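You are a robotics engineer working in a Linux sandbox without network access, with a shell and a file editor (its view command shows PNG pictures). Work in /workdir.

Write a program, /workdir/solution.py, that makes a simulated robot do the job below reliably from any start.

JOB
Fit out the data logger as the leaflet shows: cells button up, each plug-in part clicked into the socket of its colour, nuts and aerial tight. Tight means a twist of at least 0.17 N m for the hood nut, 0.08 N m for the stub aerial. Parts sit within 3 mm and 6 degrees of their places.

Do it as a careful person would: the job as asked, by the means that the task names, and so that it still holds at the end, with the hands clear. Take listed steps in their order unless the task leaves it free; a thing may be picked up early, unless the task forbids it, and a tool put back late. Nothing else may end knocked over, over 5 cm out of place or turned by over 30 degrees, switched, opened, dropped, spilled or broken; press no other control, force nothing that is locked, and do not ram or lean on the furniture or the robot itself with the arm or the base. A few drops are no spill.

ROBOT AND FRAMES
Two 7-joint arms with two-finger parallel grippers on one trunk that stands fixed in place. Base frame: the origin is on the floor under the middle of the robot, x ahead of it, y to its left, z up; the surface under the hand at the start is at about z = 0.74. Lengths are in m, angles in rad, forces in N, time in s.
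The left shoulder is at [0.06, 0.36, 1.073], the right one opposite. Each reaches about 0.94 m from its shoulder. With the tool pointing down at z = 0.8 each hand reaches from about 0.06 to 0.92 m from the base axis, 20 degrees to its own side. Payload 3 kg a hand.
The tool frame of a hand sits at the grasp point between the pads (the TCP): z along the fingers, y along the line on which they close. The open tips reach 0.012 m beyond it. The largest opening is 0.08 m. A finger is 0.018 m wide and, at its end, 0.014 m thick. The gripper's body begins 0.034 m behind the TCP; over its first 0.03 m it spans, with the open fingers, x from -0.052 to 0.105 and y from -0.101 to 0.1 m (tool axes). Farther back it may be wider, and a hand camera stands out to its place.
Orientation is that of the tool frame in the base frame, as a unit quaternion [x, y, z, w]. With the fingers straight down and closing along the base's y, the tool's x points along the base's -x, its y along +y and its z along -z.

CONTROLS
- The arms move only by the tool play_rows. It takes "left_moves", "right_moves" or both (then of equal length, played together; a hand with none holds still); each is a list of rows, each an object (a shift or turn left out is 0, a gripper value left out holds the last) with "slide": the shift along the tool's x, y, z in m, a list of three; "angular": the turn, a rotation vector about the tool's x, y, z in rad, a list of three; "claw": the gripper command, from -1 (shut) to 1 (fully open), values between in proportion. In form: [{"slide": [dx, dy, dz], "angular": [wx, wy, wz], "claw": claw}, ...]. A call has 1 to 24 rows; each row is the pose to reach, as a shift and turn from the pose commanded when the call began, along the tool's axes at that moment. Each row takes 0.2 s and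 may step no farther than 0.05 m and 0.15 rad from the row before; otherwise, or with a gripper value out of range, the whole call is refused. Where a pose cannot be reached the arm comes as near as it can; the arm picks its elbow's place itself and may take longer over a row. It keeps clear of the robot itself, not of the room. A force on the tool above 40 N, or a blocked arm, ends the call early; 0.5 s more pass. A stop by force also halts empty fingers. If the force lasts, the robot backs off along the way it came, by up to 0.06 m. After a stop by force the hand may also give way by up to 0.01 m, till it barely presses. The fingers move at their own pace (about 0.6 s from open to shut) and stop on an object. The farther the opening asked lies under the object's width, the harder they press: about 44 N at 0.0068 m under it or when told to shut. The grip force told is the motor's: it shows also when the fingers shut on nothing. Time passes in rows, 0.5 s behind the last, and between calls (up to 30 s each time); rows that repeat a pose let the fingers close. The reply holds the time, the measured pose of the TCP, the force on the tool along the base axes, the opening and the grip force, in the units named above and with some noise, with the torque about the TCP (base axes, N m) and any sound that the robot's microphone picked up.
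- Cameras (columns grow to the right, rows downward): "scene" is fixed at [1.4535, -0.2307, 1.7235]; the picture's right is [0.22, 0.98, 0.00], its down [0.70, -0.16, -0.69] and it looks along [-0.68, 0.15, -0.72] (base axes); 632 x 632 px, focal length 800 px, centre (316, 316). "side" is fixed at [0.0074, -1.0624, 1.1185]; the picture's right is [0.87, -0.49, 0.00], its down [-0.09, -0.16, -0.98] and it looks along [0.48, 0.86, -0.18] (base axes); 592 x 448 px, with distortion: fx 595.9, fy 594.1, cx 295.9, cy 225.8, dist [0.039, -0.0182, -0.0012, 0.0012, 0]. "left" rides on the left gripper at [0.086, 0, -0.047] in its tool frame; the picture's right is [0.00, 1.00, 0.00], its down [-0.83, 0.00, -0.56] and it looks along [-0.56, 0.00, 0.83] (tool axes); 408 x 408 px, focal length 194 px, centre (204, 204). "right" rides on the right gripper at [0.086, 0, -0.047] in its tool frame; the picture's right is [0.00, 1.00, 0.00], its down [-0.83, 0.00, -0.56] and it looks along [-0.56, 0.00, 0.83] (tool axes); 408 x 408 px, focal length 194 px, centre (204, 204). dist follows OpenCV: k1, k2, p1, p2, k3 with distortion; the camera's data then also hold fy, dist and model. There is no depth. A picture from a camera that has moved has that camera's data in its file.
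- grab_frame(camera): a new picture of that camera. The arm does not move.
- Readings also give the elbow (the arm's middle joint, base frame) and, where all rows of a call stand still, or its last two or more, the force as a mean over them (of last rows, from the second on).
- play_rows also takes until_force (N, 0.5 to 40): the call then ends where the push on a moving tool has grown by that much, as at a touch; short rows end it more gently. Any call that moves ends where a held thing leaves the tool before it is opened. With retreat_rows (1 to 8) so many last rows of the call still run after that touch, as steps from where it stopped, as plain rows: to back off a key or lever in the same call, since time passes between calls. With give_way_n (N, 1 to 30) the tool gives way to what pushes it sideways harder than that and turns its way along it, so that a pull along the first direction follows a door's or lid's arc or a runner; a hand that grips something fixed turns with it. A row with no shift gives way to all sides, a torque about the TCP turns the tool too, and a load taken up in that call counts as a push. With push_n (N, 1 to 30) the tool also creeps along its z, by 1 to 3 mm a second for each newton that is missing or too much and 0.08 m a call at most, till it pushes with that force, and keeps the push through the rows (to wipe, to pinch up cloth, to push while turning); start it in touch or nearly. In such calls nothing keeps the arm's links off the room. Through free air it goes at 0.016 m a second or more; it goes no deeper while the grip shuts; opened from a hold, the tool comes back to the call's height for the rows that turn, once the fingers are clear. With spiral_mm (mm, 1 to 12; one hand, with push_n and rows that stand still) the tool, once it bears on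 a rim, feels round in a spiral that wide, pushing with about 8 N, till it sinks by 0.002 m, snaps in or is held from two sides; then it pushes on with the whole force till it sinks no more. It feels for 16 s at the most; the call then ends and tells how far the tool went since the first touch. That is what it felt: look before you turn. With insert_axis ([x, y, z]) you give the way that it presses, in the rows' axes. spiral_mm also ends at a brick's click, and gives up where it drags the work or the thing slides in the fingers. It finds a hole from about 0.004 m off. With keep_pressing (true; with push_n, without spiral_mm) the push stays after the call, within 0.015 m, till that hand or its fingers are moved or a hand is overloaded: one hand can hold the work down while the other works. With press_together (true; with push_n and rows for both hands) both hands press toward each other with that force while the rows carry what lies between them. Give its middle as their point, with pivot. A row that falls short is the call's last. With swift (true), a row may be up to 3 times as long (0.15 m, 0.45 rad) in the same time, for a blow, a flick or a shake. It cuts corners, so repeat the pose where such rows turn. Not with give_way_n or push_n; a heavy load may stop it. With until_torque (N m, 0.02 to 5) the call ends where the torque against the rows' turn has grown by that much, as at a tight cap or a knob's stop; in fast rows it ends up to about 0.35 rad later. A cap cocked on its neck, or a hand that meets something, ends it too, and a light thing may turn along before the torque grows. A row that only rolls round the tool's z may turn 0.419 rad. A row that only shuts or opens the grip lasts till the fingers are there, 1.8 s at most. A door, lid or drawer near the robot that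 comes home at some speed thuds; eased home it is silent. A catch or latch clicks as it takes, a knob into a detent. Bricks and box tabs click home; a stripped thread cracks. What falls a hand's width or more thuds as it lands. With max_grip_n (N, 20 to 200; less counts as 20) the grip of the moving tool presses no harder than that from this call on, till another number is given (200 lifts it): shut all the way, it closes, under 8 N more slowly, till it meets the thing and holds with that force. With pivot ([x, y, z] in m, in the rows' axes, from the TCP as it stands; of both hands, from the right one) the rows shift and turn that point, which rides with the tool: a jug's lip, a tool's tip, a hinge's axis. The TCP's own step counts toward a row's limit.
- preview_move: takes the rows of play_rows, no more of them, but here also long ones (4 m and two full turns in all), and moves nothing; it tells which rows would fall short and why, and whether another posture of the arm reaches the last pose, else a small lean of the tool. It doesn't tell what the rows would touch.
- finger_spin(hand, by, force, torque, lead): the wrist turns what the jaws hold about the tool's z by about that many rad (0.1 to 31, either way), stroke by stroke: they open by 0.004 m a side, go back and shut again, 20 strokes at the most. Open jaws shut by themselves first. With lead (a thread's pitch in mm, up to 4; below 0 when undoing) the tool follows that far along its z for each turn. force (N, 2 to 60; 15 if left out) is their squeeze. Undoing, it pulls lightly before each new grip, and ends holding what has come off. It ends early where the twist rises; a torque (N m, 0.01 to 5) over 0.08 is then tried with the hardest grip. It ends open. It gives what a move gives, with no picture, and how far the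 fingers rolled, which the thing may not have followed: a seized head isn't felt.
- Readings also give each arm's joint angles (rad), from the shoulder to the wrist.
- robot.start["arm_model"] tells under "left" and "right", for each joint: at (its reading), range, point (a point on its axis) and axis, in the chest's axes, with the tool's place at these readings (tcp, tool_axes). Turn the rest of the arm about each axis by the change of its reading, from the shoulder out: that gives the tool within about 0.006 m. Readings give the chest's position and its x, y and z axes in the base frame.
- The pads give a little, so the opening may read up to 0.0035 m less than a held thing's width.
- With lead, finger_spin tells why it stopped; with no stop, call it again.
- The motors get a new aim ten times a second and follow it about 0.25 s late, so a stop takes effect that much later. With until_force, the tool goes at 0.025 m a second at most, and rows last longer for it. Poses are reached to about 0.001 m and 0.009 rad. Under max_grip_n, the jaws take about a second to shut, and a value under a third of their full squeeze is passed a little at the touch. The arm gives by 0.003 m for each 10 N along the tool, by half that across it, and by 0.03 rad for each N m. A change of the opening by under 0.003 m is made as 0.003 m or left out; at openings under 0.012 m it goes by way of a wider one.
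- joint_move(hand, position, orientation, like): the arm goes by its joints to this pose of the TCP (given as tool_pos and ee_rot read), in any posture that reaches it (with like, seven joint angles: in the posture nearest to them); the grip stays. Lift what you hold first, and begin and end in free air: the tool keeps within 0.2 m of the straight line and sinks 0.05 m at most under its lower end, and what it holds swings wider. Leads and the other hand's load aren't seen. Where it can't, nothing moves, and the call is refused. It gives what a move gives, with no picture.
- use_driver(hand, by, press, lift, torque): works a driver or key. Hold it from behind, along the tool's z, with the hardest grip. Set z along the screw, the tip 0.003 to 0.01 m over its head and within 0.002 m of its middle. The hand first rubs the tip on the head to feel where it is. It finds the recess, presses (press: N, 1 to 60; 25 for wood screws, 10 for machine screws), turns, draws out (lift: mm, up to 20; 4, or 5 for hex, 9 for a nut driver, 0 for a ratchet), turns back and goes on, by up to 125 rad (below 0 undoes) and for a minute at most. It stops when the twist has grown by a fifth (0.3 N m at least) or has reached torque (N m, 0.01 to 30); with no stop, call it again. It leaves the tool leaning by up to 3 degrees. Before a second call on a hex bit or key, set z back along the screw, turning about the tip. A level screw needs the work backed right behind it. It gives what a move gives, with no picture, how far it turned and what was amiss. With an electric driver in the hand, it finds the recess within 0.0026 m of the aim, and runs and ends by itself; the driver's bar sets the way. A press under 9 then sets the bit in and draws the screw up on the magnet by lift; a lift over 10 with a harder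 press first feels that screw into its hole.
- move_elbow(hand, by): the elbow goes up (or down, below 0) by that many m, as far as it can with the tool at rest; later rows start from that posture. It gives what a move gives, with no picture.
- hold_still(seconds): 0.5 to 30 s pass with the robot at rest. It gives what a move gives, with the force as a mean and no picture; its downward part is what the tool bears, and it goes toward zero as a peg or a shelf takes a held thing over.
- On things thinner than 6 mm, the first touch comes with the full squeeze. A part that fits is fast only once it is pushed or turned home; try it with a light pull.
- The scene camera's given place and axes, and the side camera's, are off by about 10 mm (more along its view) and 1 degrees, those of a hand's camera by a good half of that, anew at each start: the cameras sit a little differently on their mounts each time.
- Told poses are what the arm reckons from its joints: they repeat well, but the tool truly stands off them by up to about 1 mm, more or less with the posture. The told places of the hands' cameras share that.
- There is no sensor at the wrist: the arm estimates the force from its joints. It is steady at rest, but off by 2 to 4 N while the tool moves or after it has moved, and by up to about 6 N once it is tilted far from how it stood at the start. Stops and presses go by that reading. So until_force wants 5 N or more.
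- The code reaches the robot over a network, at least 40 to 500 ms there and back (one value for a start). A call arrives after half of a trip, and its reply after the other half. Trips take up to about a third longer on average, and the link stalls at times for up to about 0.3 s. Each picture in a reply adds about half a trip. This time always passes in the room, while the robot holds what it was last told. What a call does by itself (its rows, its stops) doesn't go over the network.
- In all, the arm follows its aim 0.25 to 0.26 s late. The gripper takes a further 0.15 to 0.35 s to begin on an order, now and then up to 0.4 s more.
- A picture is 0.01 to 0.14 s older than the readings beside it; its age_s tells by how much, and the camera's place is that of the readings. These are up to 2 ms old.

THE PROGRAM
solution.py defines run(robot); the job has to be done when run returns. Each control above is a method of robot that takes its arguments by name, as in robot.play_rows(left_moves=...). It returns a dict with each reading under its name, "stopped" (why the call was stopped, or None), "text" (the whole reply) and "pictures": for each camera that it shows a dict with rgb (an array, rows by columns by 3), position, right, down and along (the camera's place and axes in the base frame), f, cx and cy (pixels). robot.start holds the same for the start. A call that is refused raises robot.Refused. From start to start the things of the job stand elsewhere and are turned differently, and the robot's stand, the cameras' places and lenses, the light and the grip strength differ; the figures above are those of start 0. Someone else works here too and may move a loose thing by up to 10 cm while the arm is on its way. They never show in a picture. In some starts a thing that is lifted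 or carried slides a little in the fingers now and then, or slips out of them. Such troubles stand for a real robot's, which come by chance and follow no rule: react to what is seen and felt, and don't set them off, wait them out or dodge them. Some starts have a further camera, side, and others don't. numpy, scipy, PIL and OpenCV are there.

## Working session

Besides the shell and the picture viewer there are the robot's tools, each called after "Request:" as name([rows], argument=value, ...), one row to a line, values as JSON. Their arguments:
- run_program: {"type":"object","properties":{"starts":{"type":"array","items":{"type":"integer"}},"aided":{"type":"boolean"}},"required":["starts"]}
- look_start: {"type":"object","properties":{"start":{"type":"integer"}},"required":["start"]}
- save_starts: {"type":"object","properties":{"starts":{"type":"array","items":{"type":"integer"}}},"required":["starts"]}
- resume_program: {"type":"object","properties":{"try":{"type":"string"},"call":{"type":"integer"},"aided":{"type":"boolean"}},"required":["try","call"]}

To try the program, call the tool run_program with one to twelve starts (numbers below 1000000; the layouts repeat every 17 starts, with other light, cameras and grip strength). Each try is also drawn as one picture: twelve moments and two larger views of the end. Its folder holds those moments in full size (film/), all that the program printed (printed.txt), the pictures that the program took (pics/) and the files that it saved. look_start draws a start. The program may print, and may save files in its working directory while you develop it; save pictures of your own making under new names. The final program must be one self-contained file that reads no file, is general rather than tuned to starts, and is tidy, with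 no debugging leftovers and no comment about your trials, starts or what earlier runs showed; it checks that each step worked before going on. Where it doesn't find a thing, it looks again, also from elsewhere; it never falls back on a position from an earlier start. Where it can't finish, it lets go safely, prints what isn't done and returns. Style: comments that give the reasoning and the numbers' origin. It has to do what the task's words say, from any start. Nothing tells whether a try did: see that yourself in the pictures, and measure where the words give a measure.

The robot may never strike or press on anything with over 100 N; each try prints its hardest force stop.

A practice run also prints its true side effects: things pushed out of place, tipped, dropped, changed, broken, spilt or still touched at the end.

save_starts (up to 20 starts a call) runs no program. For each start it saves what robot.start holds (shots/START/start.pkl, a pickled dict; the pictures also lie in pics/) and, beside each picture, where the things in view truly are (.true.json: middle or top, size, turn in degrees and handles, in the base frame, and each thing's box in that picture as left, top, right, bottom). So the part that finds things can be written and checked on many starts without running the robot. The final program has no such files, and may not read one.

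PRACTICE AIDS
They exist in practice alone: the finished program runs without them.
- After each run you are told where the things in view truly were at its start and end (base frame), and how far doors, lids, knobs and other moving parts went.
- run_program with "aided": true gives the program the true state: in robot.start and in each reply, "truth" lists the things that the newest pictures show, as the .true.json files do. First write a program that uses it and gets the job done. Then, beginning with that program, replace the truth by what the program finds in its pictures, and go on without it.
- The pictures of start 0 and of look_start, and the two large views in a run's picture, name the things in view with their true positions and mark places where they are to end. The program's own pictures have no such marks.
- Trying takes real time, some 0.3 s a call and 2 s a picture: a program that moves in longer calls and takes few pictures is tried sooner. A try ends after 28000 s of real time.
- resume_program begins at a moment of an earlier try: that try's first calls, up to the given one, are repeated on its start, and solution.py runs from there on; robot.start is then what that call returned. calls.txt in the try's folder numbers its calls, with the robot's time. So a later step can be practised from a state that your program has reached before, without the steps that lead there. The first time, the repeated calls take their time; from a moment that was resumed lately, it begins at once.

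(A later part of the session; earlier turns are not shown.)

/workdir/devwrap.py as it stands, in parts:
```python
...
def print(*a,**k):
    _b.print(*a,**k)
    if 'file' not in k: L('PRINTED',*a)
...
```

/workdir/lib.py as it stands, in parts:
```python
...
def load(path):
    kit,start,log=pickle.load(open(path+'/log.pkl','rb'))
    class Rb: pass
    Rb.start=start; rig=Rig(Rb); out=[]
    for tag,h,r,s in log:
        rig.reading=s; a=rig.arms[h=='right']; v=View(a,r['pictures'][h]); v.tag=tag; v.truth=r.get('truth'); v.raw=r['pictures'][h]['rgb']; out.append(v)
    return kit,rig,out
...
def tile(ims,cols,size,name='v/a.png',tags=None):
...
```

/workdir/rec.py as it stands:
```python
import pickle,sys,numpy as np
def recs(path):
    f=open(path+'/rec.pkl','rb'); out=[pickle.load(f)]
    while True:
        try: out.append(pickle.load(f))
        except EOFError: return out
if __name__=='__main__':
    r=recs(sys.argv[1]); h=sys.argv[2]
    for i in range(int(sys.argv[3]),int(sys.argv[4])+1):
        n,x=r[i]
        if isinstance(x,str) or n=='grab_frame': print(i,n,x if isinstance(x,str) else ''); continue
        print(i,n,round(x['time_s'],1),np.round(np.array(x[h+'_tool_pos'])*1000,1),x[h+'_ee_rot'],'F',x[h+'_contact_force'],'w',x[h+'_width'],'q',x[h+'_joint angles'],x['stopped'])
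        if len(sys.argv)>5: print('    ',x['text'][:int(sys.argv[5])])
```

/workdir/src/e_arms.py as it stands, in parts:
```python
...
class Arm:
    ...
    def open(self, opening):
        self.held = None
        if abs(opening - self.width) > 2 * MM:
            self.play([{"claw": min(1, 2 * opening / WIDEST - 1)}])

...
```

View /workdir/v/a.png

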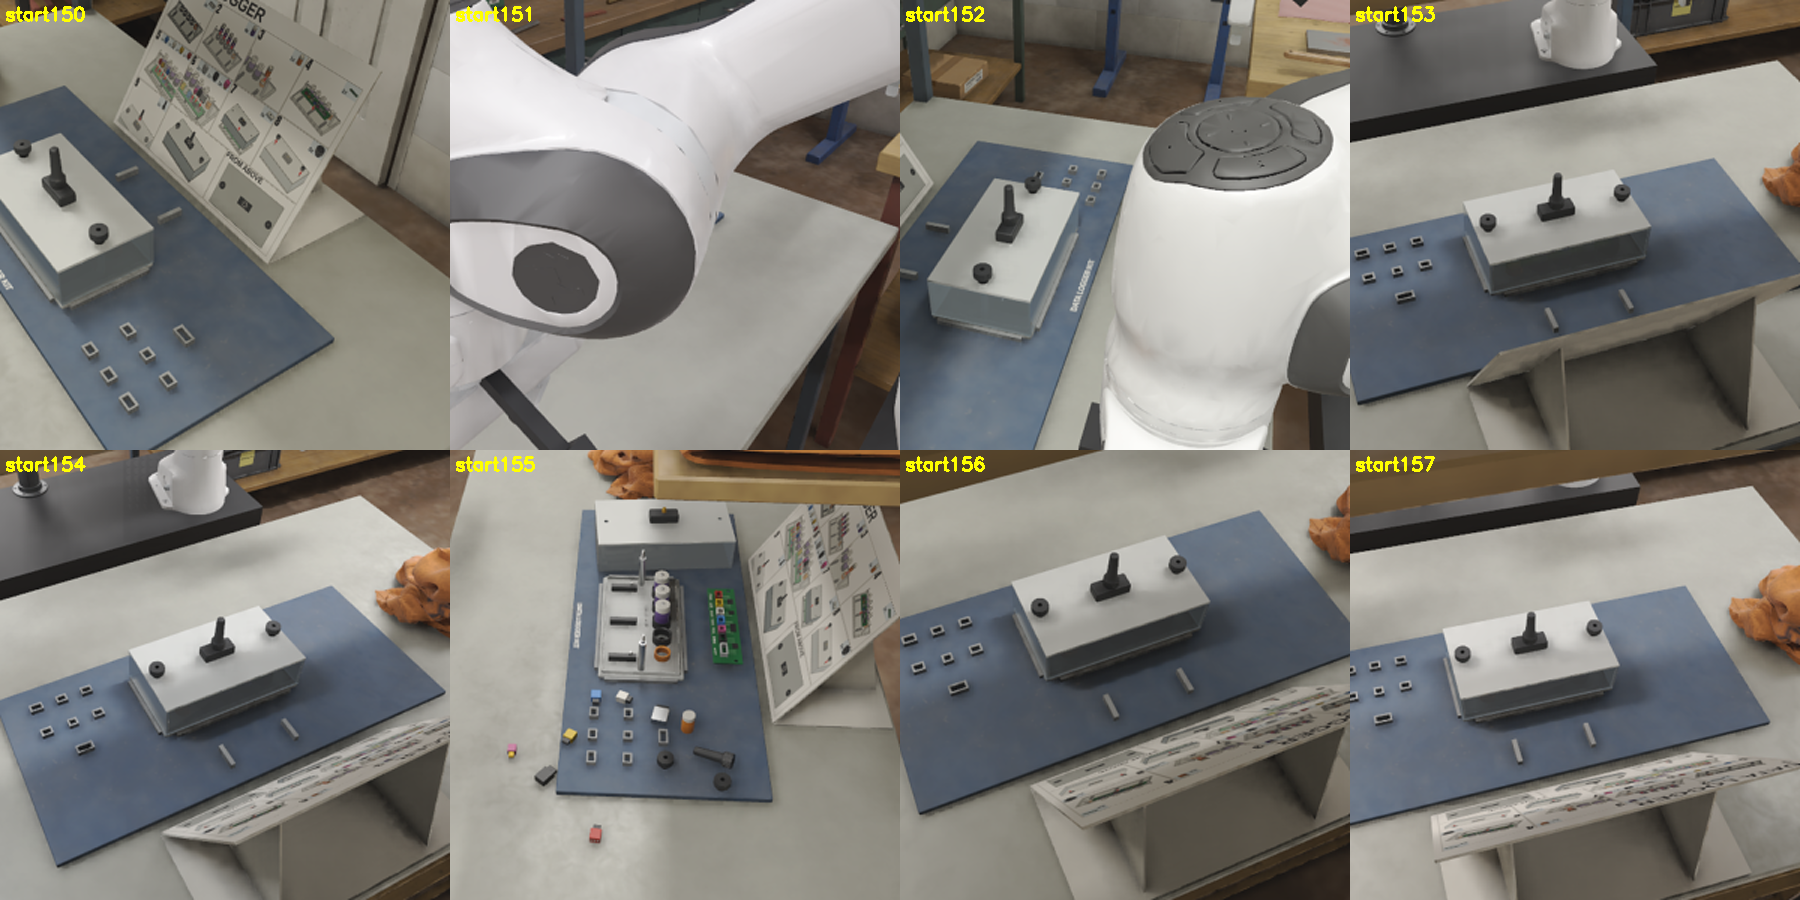

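```bash
cd /workdir; cat src/h_plans.py; ls runs/034_start155 runs/034_start155/film; ls runs/034_start155/pics | head -5; ls runs/034_start155/pics | wc -l
```

```text
# ---------------------------------------------------------------- planning grasps

MARGINS = np.array([1.5, 3, 5, 10]) * MM
# What a plan is charged for clearing none, one, ... or all of the margins.
CROWDING = (np.inf, 3, 1, 0.3, 0)
# Lines across the table before the kit, where both arms reach. The first is 0.2 m from the table's
# edge, which is about as far as a cell rolls after a fall.
LANES = np.array([-0.19, -0.24, -0.29])


@lru_cache(maxsize=None)
def hand_points(opening):
    """Points over the front and sides of the hand, at an opening in whole millimetres."""
    solids = hand_shape(10 * opening).solids + HAND_BACK.solids
    skin = [row[:3] for solid in solids
            for row in solid.skin(3 * MM if solid.radius < 20 * MM else 8 * MM) if row[5] > -0.5]
    return np.vstack([skin, *(solid.corners for solid in solids)])


def hand_at(pose, opening):
    return carry(pose, hand_points(round(opening / MM)))


class Room:
    """Where a hand may go: everything on the table, grown by each of MARGINS.

    Hands come and go straight up and down, so a pose that is clear has a clear way to it.
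    """

    def __init__(self, kit, things, failures=()):
        pieces = pieces_of([*things, Thing(SURROUNDINGS, kit)])
        self.kit, self.failures = kit, failures
        self.maps = [HeightMap(kit, pieces, margin) for margin in MARGINS]

    def crowding(self, points):
        cleared = itertools.takewhile(lambda heights: heights.air(points) > 1 * MM, self.maps)
        return CROWDING[len(list(cleared))]

    def lift(self, points):
        """How far the points have to rise to be well clear; below 0 if they are."""
        return 8 * MM - self.maps[-1].air(points)

    def distrust(self, hand):
        """What a grasp is charged for failed ones along its line or just like it; one may be chance."""
        likeness = sum(int(distance(hand, failed) < 15 * MM and abs(hand[:3, 1] @ failed[:3, 1]) > 0.9)
                       + is_near(hand, failed, 25 * MM) for failed in self.failures)
        return 1.5 * max(0, likeness - 2)


def awkwardness(arm, pose):
    """What a pose costs an arm: turning its wrist far, and reaching into the other's side."""
    across = -arm.side * pose[1, 3]
    joints = arm.solve(pose) if across < 0.27 and pose[2, 3] < HIGHEST - 20 * MM else None
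    # A pose at the end of a joint's range leaves nothing for the way there.
    if joints is None or min(*(joints - arm.lowest), *(arm.highest - joints)) < 0.05:
        return np.inf
    return 0.15 * abs(joints[6] + 0.4) + 6 * max(0, across - 0.05) + max(0, 1.1 - joints[3])


class Grasp:
    """A way to take hold of a part; hold is the part's pose in the tool frame afterwards.

    The fingers may close by the slack further than the width: the pads give, and a round part or
    the tip of a long one sinks into their groove.
    """

    def __init__(self, part, pose, width, opening, hold, cost, slack=None):
        self.part, self.pose, self.hold, self.cost = part, pose, hold, cost
        self.width, self.opening, self.slack = width, opening, slack or max(4 * MM, 0.12 * width)


def clears(part, hand, opening, width, room):
    """Whether the open hand stays off the part as it comes down, and then closes on nothing else."""
    if room.crowding(hand_at(hand, width)) == np.inf:
        return False
    back, corners = inverse(part.pose), part.shape.corners
    for height in (0, 6 * MM, 14 * MM):
        points = hand_at(back @ shift(z=height) @ hand, opening)
        points = points[np.all((points > corners.min(0) - MM) & (points < corners.max(0) + MM), 1)]
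        if len(points) and part.shape.gap(points).min() < 0.7 * MM:
            return False
    return True


def closings(part, widths):
    """The part's axes that pads can close along, if it were turned so; with the width there."""
    pose, kind = part.pose, part.kind
    if not kind.is_round:
        spins = [pose]
    elif abs(pose[2, 2]) > 0.95:
        spins = [pose @ spin(angle * Z) for angle in np.arange(0, 180, 15) * DEG]
    else:
        level = unit(np.cross(Z, pose[:3, 2]))
        spins = [frame(pose[:3, 3], np.transpose([level, np.cross(pose[:3, 2], level), pose[:3, 2]]))]
    for spun, index, sign in itertools.product(spins, range(3), (1, -1)):
        if widths[index] and abs(spun[2, index]) < 0.72:
            yield spun, sign * spun[:3, index], widths[index]


def closing_hand(closing, pitch, roll=0.0):
    """The axes of a downward hand that closes along a direction, leaning by so much."""
    return turn((heading(closing) - 90 * DEG) * Z) @ turn(pitch * Y) @ turn(roll * X) @ DOWN


def fine_choices(kind, role):
    """Small variations of a grasp, cheapest first: (cost, the part's place between the pads, play)."""
    # How far beyond the TCP the part lies: best in the pads' groove, but the tips must clear the floor.
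    if kind.is_large:
        depths = {0: 0, 1.5: 0.5, 3: 1, 4.5: 2}
    else:
        depths = {0: 0, 1.5: 0.5} if role == "fit" else {3: 0, 5.5: 0.1, 7.4: 0.3, 9: 2}
    sideways = (0, 4, -4, 7, -7) if role == "move" and not kind.is_large else (0,)
    return sorted(((charge + abs(aside) / 7 + 0.7 * (play < 9), np.array([aside, 0, depth]) * MM, play * MM)
                   for (depth, charge), aside, play in itertools.product(depths.items(), sideways, (9, 5))),
                  key=lambda choice: choice[0])


def grasps(part, role, room):
    """The grasps in a role that the room leaves free."""
    kind, choices = part.kind, fine_choices(part.kind, role)
    if role == "fit" and part.pose[2, 2] < np.cos((35 if kind.is_large else 10) * DEG):
        return
    # Leaning gives reach and room. The camera keeps the hand from leaning far to its side, and a
    # lean across the jaws turns the part with it, which only the board may need.
    pitches = (0, 15, -15, 30, -25, 40) if role != "fit" or kind.is_large else (0,)
    rolls = (0, 5, -5, 10, -10) if kind is BOARD else (0,)
    for point, widths in kind.holds[role]:
        for (pose, closing, width), pitch, roll in itertools.product(closings(part, widths), pitches, rolls):
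            axes = closing_hand(closing, pitch * DEG, roll * DEG)
            # The pads square a small part up as they close; with a large one the hand leans along.
            if kind.is_large:
                axes = swing(closing * (1, 1, 0), closing) @ axes
            squared = axes.T @ swing(closing, axes[:, 1]) @ pose[:3, :3]
            axis, best = squared[:, 2], None
            if role == "give" and axis[2] < -0.3:
                continue
            # A hand that closes on the foot must pass the wider body above it.
            widest = width + 4 * MM * (role == "give" and not kind.is_round)
            # One that leans along still comes straight down, so over the last 15 mm it drifts sideways.
            widest += 2 * 15 * MM * abs(closing[2]) * kind.is_large
            for cost, at, play in choices:
                cost += abs(pitch) / 30 + abs(roll) / 5 + 8 * abs(point[1]) + 0.5 * (width == widths[2])
                if best and cost >= best.cost:
                    break
                if role == "give":
                    at = at + axis * (FINGER_HALF * abs(axis[0]) + FINGER_REACH * max(axis[2], 0) - at @ axis)
                hand, opening = frame(carry(pose, point) - axes @ at, axes), widest + play
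                cost += room.crowding(hand_at(hand, opening)) if opening <= WIDEST else np.inf
                if cost < (best.cost if best else np.inf) and clears(part, hand, opening, width, room):
                    best = Grasp(part, hand, width, opening, frame(at - squared @ point, squared), cost)
            if best:
                yield best


def odd_grasps(part, room):
    """Grasps on whatever stands free of a part that is hemmed in, found by trying at random."""
    points, normals = carry(part.pose, part.shape.skin[0]), part.shape.skin[1] @ part.pose[:3, :3].T
    for index in CHANCE.choice(np.flatnonzero(abs(normals[:, 2]) < 0.72), 6000):
        skew, pitch, roll = CHANCE.normal(size=3) * (10, 20, 12) * DEG
        axes = closing_hand(turn(skew * Z) @ normals[index] * CHANCE.choice((1, -1)), pitch, roll)
        local = (points - points[index]) @ axes + CHANCE.uniform((-9, 0, 0), (9, 0, 9)) * MM
        between = np.flatnonzero((abs(local[:, 0]) < FINGER_HALF) & (abs(local[:, 2] - 2 * MM) < 8 * MM))
        across = local[between, 1]
        touches = [between[across > across.max() - MM], between[across < across.min() + MM]]
        front, back = (local[touch].mean(0) for touch in touches)
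        facings = [normals[touch].mean(0) @ axes * sign for touch, sign in zip(touches, (1, -1))]
        # Friction holds where the two touches face each other to within about 25 degrees.
        slant = max(angle_between(direction, Y) for direction in (*facings, front - back))
        width = across.max() - across.min()
        opening, centre = width + CHANCE.choice((5, 9)) * MM, (front + back) / 2
        if slant > 25 * DEG or width < 5 * MM or opening > WIDEST:
            continue
        hand = frame(points[index] + axes @ (centre * Y - local[index]), axes)
        hold = inverse(hand) @ part.pose
        lever = np.linalg.norm(carry(hold, part.shape.middle) - centre * (1, 0, 1))
        cost = (np.hypot(pitch, roll) / (30 * DEG) + slant / (10 * DEG) + lever / (10 * MM)
                + max(0, centre[2] / MM - 6) + abs(centre[0]) / (5 * MM) + 0.7 * (opening < width + 7 * MM)
                + room.crowding(hand_at(hand, opening)))
        if cost < np.inf and clears(part, hand, opening, width, room):
            yield Grasp(part, hand, width, opening, hold, cost, slack=width - 4 * MM)


def seatings(kind, seat):
    """The poses in which a part sits rightly in its seat."""
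    step = 15 if kind.is_round else 360 if kind is BOARD else 180
    return [seat @ spin(angle * DEG * Z) for angle in range(0, 360, step)]


def placing(arm, kind, hold, width, seat, room):
    """The cheapest way for a hand with this hold to seat its part: (cost, the part's pose)."""
    options = [(room.crowding(hand_at(pose @ inverse(hold), width + 6 * MM)), pose)
               for pose in seatings(kind, seat)]
    options = [(cost + awkwardness(arm, pose @ inverse(hold)), pose)
               for cost, pose in options if cost < np.inf]
    return min(options, key=lambda option: option[0], default=(np.inf, None))


def hands_gap(giver_opening, relative, taker_opening):
    """The least gap between the hands while the taker comes in along its fingers."""
    points = np.vstack([hand_at(relative @ shift(z=-back * MM), taker_opening) for back in (0, 12, 30)])
    points = points[np.linalg.norm(points, axis=1) < 0.17]
    return min(hand_shape(10 * round(giver_opening / MM)).gap(points).min(), HAND_BACK.gap(points).min())


class Handover:
    """Where the giver offers a part, and the grasp with which the taker takes it there."""

    def __init__(self, offer, grasp):
        self.offer, self.grasp = offer, grasp


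def handover(giver, kind, hold, width, seat, room):
    """Plans how a part held by its foot passes to the other hand; None if it can't."""
    taker, best = giver.rig.other(giver), None
    point, widths = kind.holds["fit"][0]
    firm = widths.max()
    for angle in np.arange(0, 360, 90 if kind.is_round else 180) * DEG:
        taken = inverse(frame(point, turn(angle * Z) @ DOWN))
        relative = hold @ inverse(taken)
        gap = hands_gap(width, relative, firm + 12 * MM)
        if gap < 2.5 * MM:
            continue
        cost = 1 + max(0, 6 - gap / MM) / 4 + placing(taker, kind, taken, firm, seat, room)[0]
        # The hands point toward each other along y, and as far downward as they can.
        level = swing(Z - relative[:3, 2], -giver.side * Y)
        options = [turn(roll * Y) @ level for roll in np.arange(0, 360, 15) * DEG]
        for axes in sorted(options, key=lambda axes: axes[2] @ (Z + relative[:3, 2] - 0.1 * X))[:8]:
            # Midway between the shoulders, and a hand's width up, both wrists move freely.
            offer = frame((room.kit[0, 3] + LANES[0], 0, TABLE_Z + 0.13), axes)
            # What could roll off the table after a fall is passed as low as the wrists allow.
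            if kind in (CELL, CANISTER):
                offer[2, 3] += 0.2 * min(0, max(axes[2, 2], axes[2] @ relative[:3, 2]))
            points = np.vstack([hand_at(offer, width), hand_at(offer @ relative, firm)])
            # The hands come and go sideways.
            offer[2, 3] += max(0, *(room.lift(points + 35 * MM * k * Y) + 5 * MM for k in range(-4, 5)))
            total = cost + awkwardness(giver, offer) + awkwardness(taker, offer @ relative)
            if total < (best.grasp.cost if best else np.inf):
                best = Handover(offer, Grasp(None, offer @ relative, firm, firm + 12 * MM, taken, total))
                break
    return best


class Plan:
    """Which arm takes a part, how, and what for.

    The role is to "fit" it, to "give" it to the other hand, to "move" it to a better place, or to
    "free" it for that by an odd grasp. A plan without an arm stands for there being none.
    """

    def __init__(self, arm=None, grasp=None, role=None, cost=np.inf):
        self.arm, self.grasp, self.role, self.cost = arm, grasp, role, cost


def sequel(arm, grasp, role, seat, room):
    """What it costs to bring the part from this grasp into its seat."""
    task = arm, grasp.part.kind, grasp.hold, grasp.width, seat, room
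    if role == "give":
        passing = handover(*task)
        return passing.grasp.cost if passing else np.inf
    return placing(*task)[0] if role == "fit" else 0


def best_plan(arms, part, roles, room, seat):
    """The cheapest plan for a part; roles maps each that may be used to what is charged for it."""
    best = Plan()
    for role, charge in roles.items():
        if charge >= best.cost:
            continue
        options, sequels = odd_grasps(part, room) if role == "free" else grasps(part, role, room), {}
        for grasp, arm in itertools.product(sorted(options, key=lambda grasp: grasp.cost), arms):
            if charge + grasp.cost >= best.cost:
                break
            cost = charge + grasp.cost + awkwardness(arm, grasp.pose) + room.distrust(grasp.pose)
            # Holds that are nearly the same have the same sequel.
            key = arm, np.round(grasp.hold[:3] / (0.05, 0.05, 0.05, 4 * MM)).astype(int).tobytes()
            if cost < best.cost and key not in sequels:
                sequels[key] = sequel(arm, grasp, role, seat, room)
            if cost + sequels.get(key, 0) < best.cost:
                best = Plan(arm, grasp, role, cost + sequels[key])
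    return best


def parking(arm, room):
    """The hand's pose to put its part down: in one of the lanes, clear of the rest."""
    kind, hold, table = arm.held.kind, arm.hold, room.kit[2, 3] - MAT_THICKNESS
    ring = np.array([35 * MM * turn(angle * Z) @ X for angle in np.arange(0, 360, 45) * DEG] + [np.zeros(3)])
    lanes = room.kit[0, 3] + LANES
    lane = lanes[-1 if kind is BOARD else 0]   # the board leaves the safest one to parts that can roll
    spots = sorted(itertools.product(lanes, np.arange(-0.18, 0.23, 0.03), [0]),
                   key=lambda spot: np.hypot(3 * (spot[0] - lane), spot[1] - 0.05))
    as_held = frame(axes=DOWN @ hold[:3, :3])
    for attitude, allowance in ((levelled(kind, as_held), 8 * MM), (as_held, 20 * MM)):
        # The board keeps its way round. A lying part is best taken again with its head to the front left.
        lead, wish = (X, 0) if abs(attitude[2, 2]) > 0.7 else (Z, 45 * DEG)
        first = wish - heading(attitude[:3, :3] @ lead)
        underside = carry(attitude, kind.shape.corners)[:, 2].min()
        lowest = min(underside, hand_at(attitude @ inverse(hold), arm.width + 10 * MM)[:, 2].min())
        if underside - lowest > allowance:   # the hand would touch down first, and the part fall
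            continue
        for spot, more in itertools.product(spots, (0, 30, -30, 60, -60, 90, -90, 135, -135, 180)):
            pose = shift(z=table - lowest) @ frame(spot) @ spin((first + more * DEG) * Z) @ attitude
            hand, around = pose @ inverse(hold), carry(pose, kind.shape.bulk) + ring[:, None]
            if (room.maps[0].under(around).max() < table + 2 * MM and awkwardness(arm, hand) < np.inf
                    and room.crowding(hand_at(shift(z=3 * MM) @ hand, arm.width + 10 * MM)) < 1):
                return hand
    raise Trouble(f"there is no free place for the {kind.name}")
runs/034_start155:
calls.txt
film
film.png
pics
printed.txt
solution.py

runs/034_start155/film:
00_0s.png
01_38s.png
02_121s.png
03_168s.png
04_233s.png
05_324s.png
06_505s.png
07_698s.png
08_860s.png
09_1004s.png
10_1242s.png
11_1383s.png
000_left.json
000_left.png
000_right.json
000_right.png
000_scene.json
602
```

```bash
cd /workdir; cat t40.py; python t40.py 034_start151 "(660,90,860)" 0.06 0.3 880 2000; cat runs/034_start155/calls.txt | awk '{printf "%s:%s:%s  ", $1,$2,substr($4,1,5)}' | fold -w 220 | head -42
```

```text
# crops of a place in the pictures of a final-build run: t40.py RUN_startN "(x,y,z)" radius [max eye distance]
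from lib import *
import json
p='runs/'+sys.argv[1]; P=np.array(eval(sys.argv[2]))/1000; R=float(sys.argv[3]); D=float(sys.argv[4]) if len(sys.argv)>4 else 0.19
lo,hi=(int(a) for a in sys.argv[5:7]) if len(sys.argv)>6 else (0,10**5)
ims=[];tags=[]
for f in sorted(glob.glob(p+'/pics/*_[lr]*.json'),key=lambda f:int(f.split('/')[-1].split('_')[0])):
    d=json.load(open(f)); n=f.split('/')[-1][:-5]
    if not lo<=int(n.split('_')[0])<=hi: continue
    l=carry(inverse(told_pose(d)),P)
    if l[2]<0.03 or np.linalg.norm(l)>D: continue
    c=l[:2]/l[2]*d['f']+(d['cx'],d['cy'])
    if abs(c-204).max()>190: continue
    r=int(R*d['f']/l[2]); im=cv2.imread(f[:-5]+'.png')
    ims.append(cv2.resize(cv2.getRectSubPix(im,(2*r,2*r),tuple(c)),(300,300),interpolation=cv2.INTER_CUBIC)[::-1,::-1]); tags.append(n)
print(tags); ims,tags=ims[-24:],tags[-24:]
tile(ims,6,260,tags=tags)
['891_left', '957_left', '972_left', '996_right', '1011_right', '1078_left', '1090_left']
1:1.1:hold_  2:1.1:grab_  3:4.5:joint  4:5.6:hold_  5:5.6:grab_  6:7.6:joint  7:8.7:hold_  8:8.7:grab_  9:11.8:joint  10:12.9:hold_  11:12.9:grab_  12:14.9:joint  13:16.0:hold_  14:16.0:grab_  15:19.7:joint  16:22.3:join
t  17:23.4:hold_  18:23.4:grab_  19:25.4:joint  20:26.4:hold_  21:26.5:grab_  22:29.6:joint  23:30.7:hold_  24:30.7:grab_  25:32.7:joint  26:33.7:hold_  27:33.8:grab_  28:38.3:joint  29:41.1:joint  30:42.2:hold_  31:42.2
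:grab_  32:43.7:joint  33:44.8:hold_  34:44.8:grab_  35:47.1:joint  36:48.1:hold_  37:48.1:grab_  38:50.8:joint  39:51.9:hold_  40:51.9:grab_  41:54.0:joint  42:57.1:joint  43:58.1:hold_  44:58.2:grab_  45:60.7:joint  46
:61.7:hold_  47:61.8:grab_  48:63.6:joint  49:64.9:hold_  50:64.9:grab_  51:66.3:joint  52:67.3:hold_  53:67.4:grab_  54:69.7:joint  55:70.8:hold_  56:70.8:grab_  57:72.7:joint  58:73.7:hold_  59:73.8:grab_  60:106.9:joi
nt  61:107.9:hold_  62:108.0:grab_  63:109.7:joint  64:110.7:hold_  65:110.7:grab_  66:112.8:joint  67:113.8:hold_  68:113.9:grab_  69:118.1:play_  70:121.0:joint  71:122.1:hold_  72:122.1:grab_  73:123.5:play_  74:124.9
:play_  75:126.1:play_  76:127.6:play_  77:128.9:play_  78:132.1:joint  79:134.7:play_  80:135.8:hold_  81:135.8:grab_  82:137.0:joint  83:139.8:play_  84:141.3:play_  85:142.1:play_  86:150.1:play_  87:153.1:joint  88:1
55.7:joint  89:156.7:hold_  90:156.8:grab_  91:158.8:joint  92:159.8:hold_  93:159.8:grab_  94:161.6:joint  95:162.7:hold_  96:162.7:grab_  97:165.2:play_  98:167.5:joint  99:168.6:hold_  100:168.6:grab_  101:170.5:play_
  102:171.9:joint  103:172.9:hold_  104:173.0:grab_  105:175.2:joint  106:176.2:hold_  107:176.2:grab_  108:178.6:joint  109:179.7:hold_  110:179.7:grab_  111:188.4:joint  112:189.4:hold_  113:189.5:grab_  114:192.2:join
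t  115:193.3:hold_  116:193.3:grab_  117:195.2:joint  118:196.2:hold_  119:196.3:grab_  120:198.5:play_  121:200.4:joint  122:201.5:hold_  123:201.5:grab_  124:202.9:play_  125:204.3:play_  126:205.4:play_  127:207.0:pla
y_  128:208.1:play_  129:209.8:joint  130:210.7:play_  131:211.8:hold_  132:211.8:grab_  133:213.1:play_  134:215.7:play_  135:219.4:play_  136:220.2:play_  137:221.1:play_  138:221.9:play_  139:223.0:hold_  140:223.0:gr
ab_  141:230.3:play_  142:233.2:joint  143:237.2:joint  144:238.2:hold_  145:238.3:grab_  146:243.9:joint  147:245.0:hold_  148:245.0:grab_  149:247.1:joint  150:248.2:hold_  151:248.2:grab_  152:252.8:play_  153:254.9:j
oint  154:256.0:hold_  155:256.0:grab_  156:257.6:play_  157:259.1:play_  158:260.2:play_  159:261.7:play_  160:262.8:play_  161:266.8:joint  162:268.4:play_  163:269.4:hold_  164:269.5:grab_  165:270.6:joint  166:273.4:
play_  167:274.8:play_  168:275.5:play_  169:281.2:play_  170:285.3:joint  171:287.7:joint  172:288.8:hold_  173:288.8:grab_  174:290.8:joint  175:291.9:hold_  176:291.9:grab_  177:293.7:joint  178:294.7:hold_  179:294.8
:grab_  180:297.1:play_  181:299.5:joint  182:300.5:hold_  183:300.6:grab_  184:302.0:play_  185:303.4:play_  186:304.5:play_  187:306.1:play_  188:307.1:play_  189:308.7:joint  190:310.3:hold_  191:311.7:play_  192:313.
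1:joint  193:314.1:hold_  194:314.2:grab_  195:316.9:joint  196:317.9:hold_  197:317.9:grab_  198:320.3:joint  199:321.3:hold_  200:321.4:grab_  201:324.5:joint  202:325.5:hold_  203:325.6:grab_  204:327.8:joint  205:328
.9:hold_  206:328.9:grab_  207:331.9:joint  208:333.0:hold_  209:333.0:grab_  210:335.9:joint  211:336.9:hold_  212:336.9:grab_  213:339.9:joint  214:342.9:joint  215:343.9:hold_  216:344.0:grab_  217:346.5:joint  218:34
7.6:hold_  219:347.6:grab_  220:349.5:joint  221:350.6:hold_  222:350.6:grab_  223:352.6:joint  224:353.6:hold_  225:353.7:grab_  226:356.8:joint  227:357.8:hold_  228:357.9:grab_  229:359.6:joint  230:360.6:hold_  231:3
60.7:grab_  232:366.3:joint  233:367.4:hold_  234:367.4:grab_  235:369.0:joint  236:370.1:hold_  237:370.1:grab_  238:371.9:joint  239:373.0:hold_  240:373.0:grab_  241:375.6:joint  242:376.6:hold_  243:376.7:grab_  244:
379.3:joint  245:381.7:joint  246:382.8:hold_  247:382.8:grab_  248:384.8:joint  249:385.8:hold_  250:385.9:grab_  251:387.1:joint  252:388.2:hold_  253:388.2:grab_  254:390.1:joint  255:391.2:hold_  256:391.2:grab_  257
:392.4:joint  258:393.4:hold_  259:393.5:grab_  260:396.1:joint  261:397.1:hold_  262:397.2:grab_  263:398.9:joint  264:400.0:hold_  265:400.0:grab_  266:402.2:joint  267:403.2:hold_  268:403.3:grab_  269:406.5:joint  27
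0:407.5:hold_  271:407.6:grab_  272:411.4:joint  273:415.4:joint  274:416.4:hold_  275:416.4:grab_  276:419.4:joint  277:420.4:hold_  278:420.5:grab_  279:422.7:joint  280:423.8:hold_  281:423.8:grab_  282:429.7:joint  2
83:430.8:hold_  284:430.8:grab_  285:432.9:joint  286:434.0:hold_  287:434.0:grab_  288:436.1:joint  289:437.2:hold_  290:437.2:grab_  291:439.5:joint  292:440.5:hold_  293:440.6:grab_  294:443.1:joint  295:445.4:joint  
296:446.4:hold_  297:446.5:grab_  298:448.2:joint  299:449.3:hold_  300:449.3:grab_  301:451.1:joint  302:452.1:hold_  303:452.2:grab_  304:453.5:joint  305:454.6:hold_  306:454.6:grab_  307:456.4:joint  308:457.5:hold_ 
 309:457.6:grab_  310:459.3:joint  311:460.4:hold_  312:460.4:grab_  313:461.9:joint  314:462.9:hold_  315:463.0:grab_  316:465.1:joint  317:466.1:hold_  318:466.1:grab_  319:468.5:joint  320:469.5:hold_  321:469.6:grab_
  322:472.2:joint  323:475.1:joint  324:476.1:hold_  325:476.2:grab_  326:478.7:joint  327:479.7:hold_  328:479.8:grab_  329:481.9:joint  330:482.9:hold_  331:482.9:grab_  332:489.4:joint  333:490.5:hold_  334:490.5:grab
_  335:492.8:joint  336:493.8:hold_  337:493.9:grab_  338:495.8:joint  339:496.8:hold_  340:496.9:grab_  341:505.4:joint  342:509.4:joint  343:510.4:hold_  344:510.5:grab_  345:512.8:joint  346:513.8:hold_  347:513.9:gra
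b_  348:515.6:joint  349:516.6:hold_  350:516.6:grab_  351:520.4:play_  352:523.3:joint  353:524.3:hold_  354:524.4:grab_  355:525.7:play_  356:527.2:play_  357:528.3:play_  358:529.9:play_  359:531.2:play_  360:535.7:jo
int  361:539.9:play_  362:541.0:hold_  363:541.0:grab_  364:542.1:joint  365:544.9:play_  366:546.7:play_  367:547.4:play_  368:551.3:play_  369:555.5:joint  370:558.0:joint  371:559.0:hold_  372:559.1:grab_  373:561.0:j
oint  374:562.1:hold_  375:562.1:grab_  376:563.9:joint  377:565.0:hold_  378:565.0:grab_  379:567.3:play_  380:569.6:joint  381:570.7:hold_  382:570.7:grab_  383:572.1:play_  384:573.5:play_  385:574.7:play_  386:576.3:
play_  387:577.3:play_  388:579.2:joint  389:580.1:play_  390:581.2:hold_  391:581.2:grab_  392:582.5:play_  393:585.0:play_  394:588.8:play_  395:589.5:play_  396:590.5:play_  397:591.2:play_  398:592.2:hold_  399:592.3
:grab_  400:594.5:play_  401:597.5:joint  402:601.3:joint  403:602.4:hold_  404:602.4:grab_  405:603.5:play_  406:609.3:joint  407:611.6:play_  408:612.7:hold_  409:612.7:grab_  410:614.8:joint  411:616.0:hold_  412:616.
0:grab_  413:620.2:play_  414:622.7:joint  415:623.8:hold_  416:623.8:grab_  417:625.2:play_  418:626.6:play_  419:627.8:play_  420:629.3:play_  421:630.6:play_  422:634.2:joint  423:636.8:play_  424:637.9:hold_  425:637
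.9:grab_  426:639.1:joint  427:642.0:play_  428:643.2:play_  429:643.9:play_  430:645.5:play_  431:649.9:joint  432:652.3:joint  433:653.3:hold_  434:653.4:grab_  435:655.3:joint  436:656.4:hold_  437:656.4:grab_  438:65
8.2:joint  439:659.3:hold_  440:659.3:grab_  441:662.0:play_  442:664.1:joint  443:665.2:hold_  444:665.2:grab_  445:666.6:play_  446:668.0:play_  447:669.1:play_  448:670.6:play_  449:672.1:hold_  450:673.5:play_  451:6
75.0:joint  452:676.0:hold_  453:676.1:grab_  454:678.3:joint  455:679.3:hold_  456:679.4:grab_  457:681.7:joint  458:682.8:hold_  459:682.8:grab_  460:686.9:joint  461:688.0:hold_  462:688.0:grab_  463:690.2:joint  464:
691.3:hold_  465:691.3:grab_  466:693.8:joint  467:694.8:hold_  468:694.9:grab_  469:697.5:joint  470:698.6:hold_  471:698.6:grab_  472:700.8:joint  473:703.2:joint  474:704.3:hold_  475:704.3:grab_  476:706.1:joint  477
:707.1:hold_  478:707.2:grab_  479:709.0:joint  480:710.1:hold_  481:710.1:grab_  482:711.4:joint  483:712.4:hold_  484:712.4:grab_  485:714.8:joint  486:715.9:hold_  487:715.9:grab_  488:717.6:joint  489:718.7:hold_  49
0:718.7:grab_  491:724.5:joint  492:725.5:hold_  493:725.6:grab_  494:727.1:joint  495:728.2:hold_  496:728.2:grab_  497:730.8:joint  498:731.9:hold_  499:731.9:grab_  500:735.2:joint  501:736.2:hold_  502:736.3:grab_  5
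03:738.9:joint  504:741.2:joint  505:742.3:hold_  506:742.3:grab_  507:744.1:joint  508:745.1:hold_  509:745.2:grab_  510:746.3:joint  511:747.4:hold_  512:747.4:grab_  513:748.5:joint  514:749.7:hold_  515:749.7:grab_  
516:750.9:joint  517:751.9:hold_  518:752.0:grab_  519:753.8:joint  520:754.9:hold_  521:754.9:grab_  522:756.6:joint  523:757.7:hold_  524:757.7:grab_  525:759.1:joint  526:760.2:hold_  527:760.2:grab_  528:762.7:joint 
 529:763.7:hold_  530:763.8:grab_  531:767.6:joint  532:771.3:joint  533:772.4:hold_  534:772.4:grab_  535:775.4:joint  536:776.4:hold_  537:776.5:grab_  538:777.9:joint  539:779.0:hold_  540:779.0:grab_  541:784.6:joint
  542:785.7:hold_  543:785.7:grab_  544:787.8:joint  545:788.9:hold_  546:789.1:grab_  547:791.4:joint  548:792.4:hold_  549:792.5:grab_  550:794.7:joint  551:795.7:hold_  552:795.8:grab_  553:798.4:joint  554:800.6:join
```

View /workdir/v/a.png

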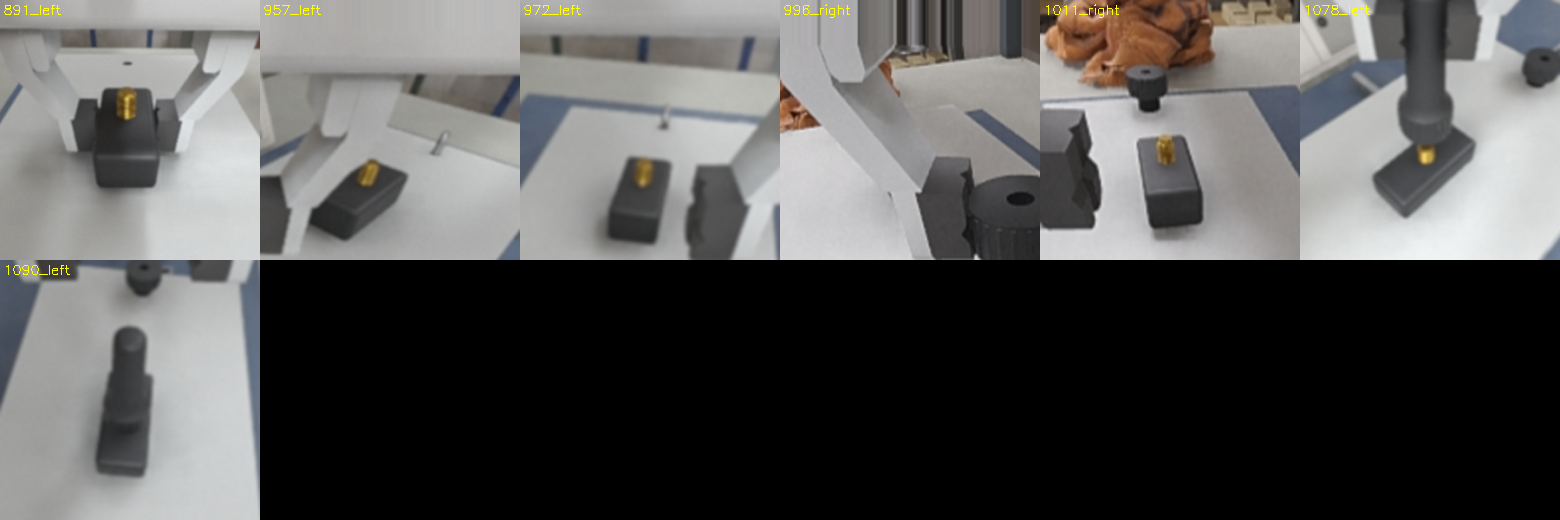

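```bash
cd /workdir; ls runs/034_start155/pics | grep png | tr '\n' ' ' | cut -c1-2600; python - <<'P'
import json,glob
for f in sorted(glob.glob('runs/034_start155/pics/*.json')):
    n=int(f.split('/')[-1].split('_')[0])
    if 170<n<230 or 440<n<480:
        d=json.load(open(f)); print(f.split('/')[-1], [round(x,3) for x in d['position']], [round(x,2) for x in d['along']])
P
```

```text
000_left.png 000_right.png 000_scene.png 000_side.png 002_left.png 006_left.png 009_left.png 013_left.png 016_left.png 021_right.png 025_right.png 029_right.png 032_right.png 037_left.png 041_left.png 044_left.png 048_left.png 053_right.png 056_right.png 060_right.png 063_right.png 067_right.png 070_right.png 074_right.png 077_right.png 081_right.png 086_right.png 097_right.png 1001_left.png 1005_right.png 1008_right.png 1011_right.png 1014_right.png 1017_right.png 1020_right.png 1023_right.png 1026_right.png 1029_right.png 1034_left.png 1037_left.png 1040_left.png 1043_left.png 1046_left.png 1049_left.png 1052_left.png 1056_right.png 1059_right.png 1062_right.png 1065_right.png 1068_right.png 1071_right.png 1074_right.png 1077_right.png 1080_right.png 1084_left.png 1087_left.png 108_left.png 1090_left.png 112_left.png 115_left.png 120_left.png 124_left.png 127_left.png 131_left.png 135_left.png 138_left.png 141_left.png 146_left.png 156_left.png 165_left.png 171_right.png 174_right.png 178_right.png 182_right.png 192_right.png 202_left.png 206_left.png 209_left.png 213_left.png 225_left.png 228_left.png 231_left.png 235_left.png 238_left.png 241_left.png 244_left.png 249_right.png 252_right.png 255_right.png 258_right.png 261_right.png 264_right.png 268_left.png 271_left.png 274_left.png 277_left.png 281_right.png 285_right.png 288_right.png 291_right.png 294_right.png 297_right.png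 300_right.png 303_right.png 307_right.png 311_left.png 314_left.png 317_left.png 321_left.png 324_left.png 327_left.png 330_left.png 334_right.png 337_right.png 340_right.png 344_right.png 347_right.png 350_right.png 353_right.png 356_right.png 359_right.png 363_left.png 367_left.png 370_left.png 373_left.png 376_left.png 379_left.png 384_right.png 387_right.png 390_right.png 394_right.png 404_right.png 413_left.png 416_left.png 420_left.png 424_left.png 433_left.png 441_left.png 447_right.png 452_right.png 455_right.png 459_right.png 469_right.png 478_left.png 481_left.png 484_left.png 489_left.png 498_left.png 501_left.png 504_left.png 507_left.png 510_left.png 513_left.png 517_left.png 521_right.png 524_right.png 527_right.png 530_right.png 533_right.png 536_right.png 539_left.png 542_left.png 545_left.png 549_left.png 553_right.png 556_right.png 559_right.png 562_right.png 565_right.png 568_right.png 571_right.png 574_right.png 577_right.png 581_left.png 585_left.png 588_left.png 591_left.png 594_left.png 597_left.png 600_left.png 604_right.png 607_right.png 610_right.png 613_right.png 616_right.png 619_right.png 623_right.png 626_right.png 629_right.png 633_left.png 636
171_right.json [0.758, -0.022, 0.898] [0.28, -0.49, -0.83]
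174_right.json [0.841, -0.071, 0.908] [-0.49, 0.28, -0.83]
178_right.json [0.752, -0.132, 0.919] [-0.06, 0.03, -1.0]
182_right.json [0.744, -0.141, 0.854] [0.57, 0.5, -0.65]
192_right.json [0.553, 0.108, 0.834] [-0.65, -0.38, -0.65]
202_left.json [0.406, 0.118, 0.884] [0.56, -0.0, -0.83]
206_left.json [0.494, 0.058, 0.919] [0.07, -0.0, -1.0]
209_left.json [0.406, -0.003, 0.885] [0.56, 0.0, -0.83]
213_left.json [0.436, 0.138, 0.874] [0.23, -0.52, -0.83]
225_left.json [0.517, 0.195, 1.001] [0.28, -0.49, -0.82]
228_left.json [0.67, 0.095, 1.02] [0.17, -0.29, -0.94]
441_left.json [0.653, 0.204, 0.9] [0.29, -0.49, -0.82]
447_right.json [0.825, -0.11, 0.902] [-0.0, -0.33, -0.94]
452_right.json [0.912, -0.159, 0.902] [-0.28, 0.16, -0.94]
455_right.json [0.822, -0.22, 0.901] [-0.29, 0.16, -0.94]
459_right.json [0.813, -0.233, 0.83] [0.63, 0.58, -0.51]
469_right.json [0.558, 0.11, 0.82] [-0.75, -0.43, -0.51]
478_left.json [0.405, 0.118, 0.885] [0.56, -0.0, -0.83]
```

```bash
cd /workdir; python - <<'P'
from lib import *
import json
ns=['213_left','225_left','228_left','231_left','235_left','238_left','241_left','244_left','489_left','498_left','501_left','504_left']
ims=[cv2.imread(f'runs/034_start155/pics/{n}.png')[::-1,::-1].copy() for n in ns]
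tile(ims,4,400,tags=ns)
for n in ns:
    d=json.load(open(f'runs/034_start155/pics/{n}.json')); print(n,np.round(d['position'],3),np.round(d['along'],2))
P
```

```text
213_left [0.44 0.14 0.87] [ 0.23 -0.52 -0.83]
225_left [0.52 0.2  1.  ] [ 0.28 -0.49 -0.82]
228_left [0.67 0.1  1.02] [ 0.16 -0.29 -0.94]
231_left [ 0.52 -0.01  1.  ] [ 0.56 -0.   -0.83]
235_left [0.63 0.39 0.97] [ 0.56 -0.   -0.83]
238_left [0.53 0.33 0.97] [ 0.56 -0.   -0.83]
241_left [0.68 0.12 0.97] [ 0.56 -0.   -0.83]
244_left [0.41 0.14 0.97] [ 0.56 -0.   -0.83]
489_left [0.42 0.13 0.87] [ 0.34 -0.45 -0.83]
498_left [0.36 0.17 0.97] [ 0.28 -0.49 -0.83]
501_left [0.52 0.07 0.99] [ 0.16 -0.29 -0.94]
504_left [ 0.36 -0.04  0.97] [ 0.56  0.   -0.83]
```

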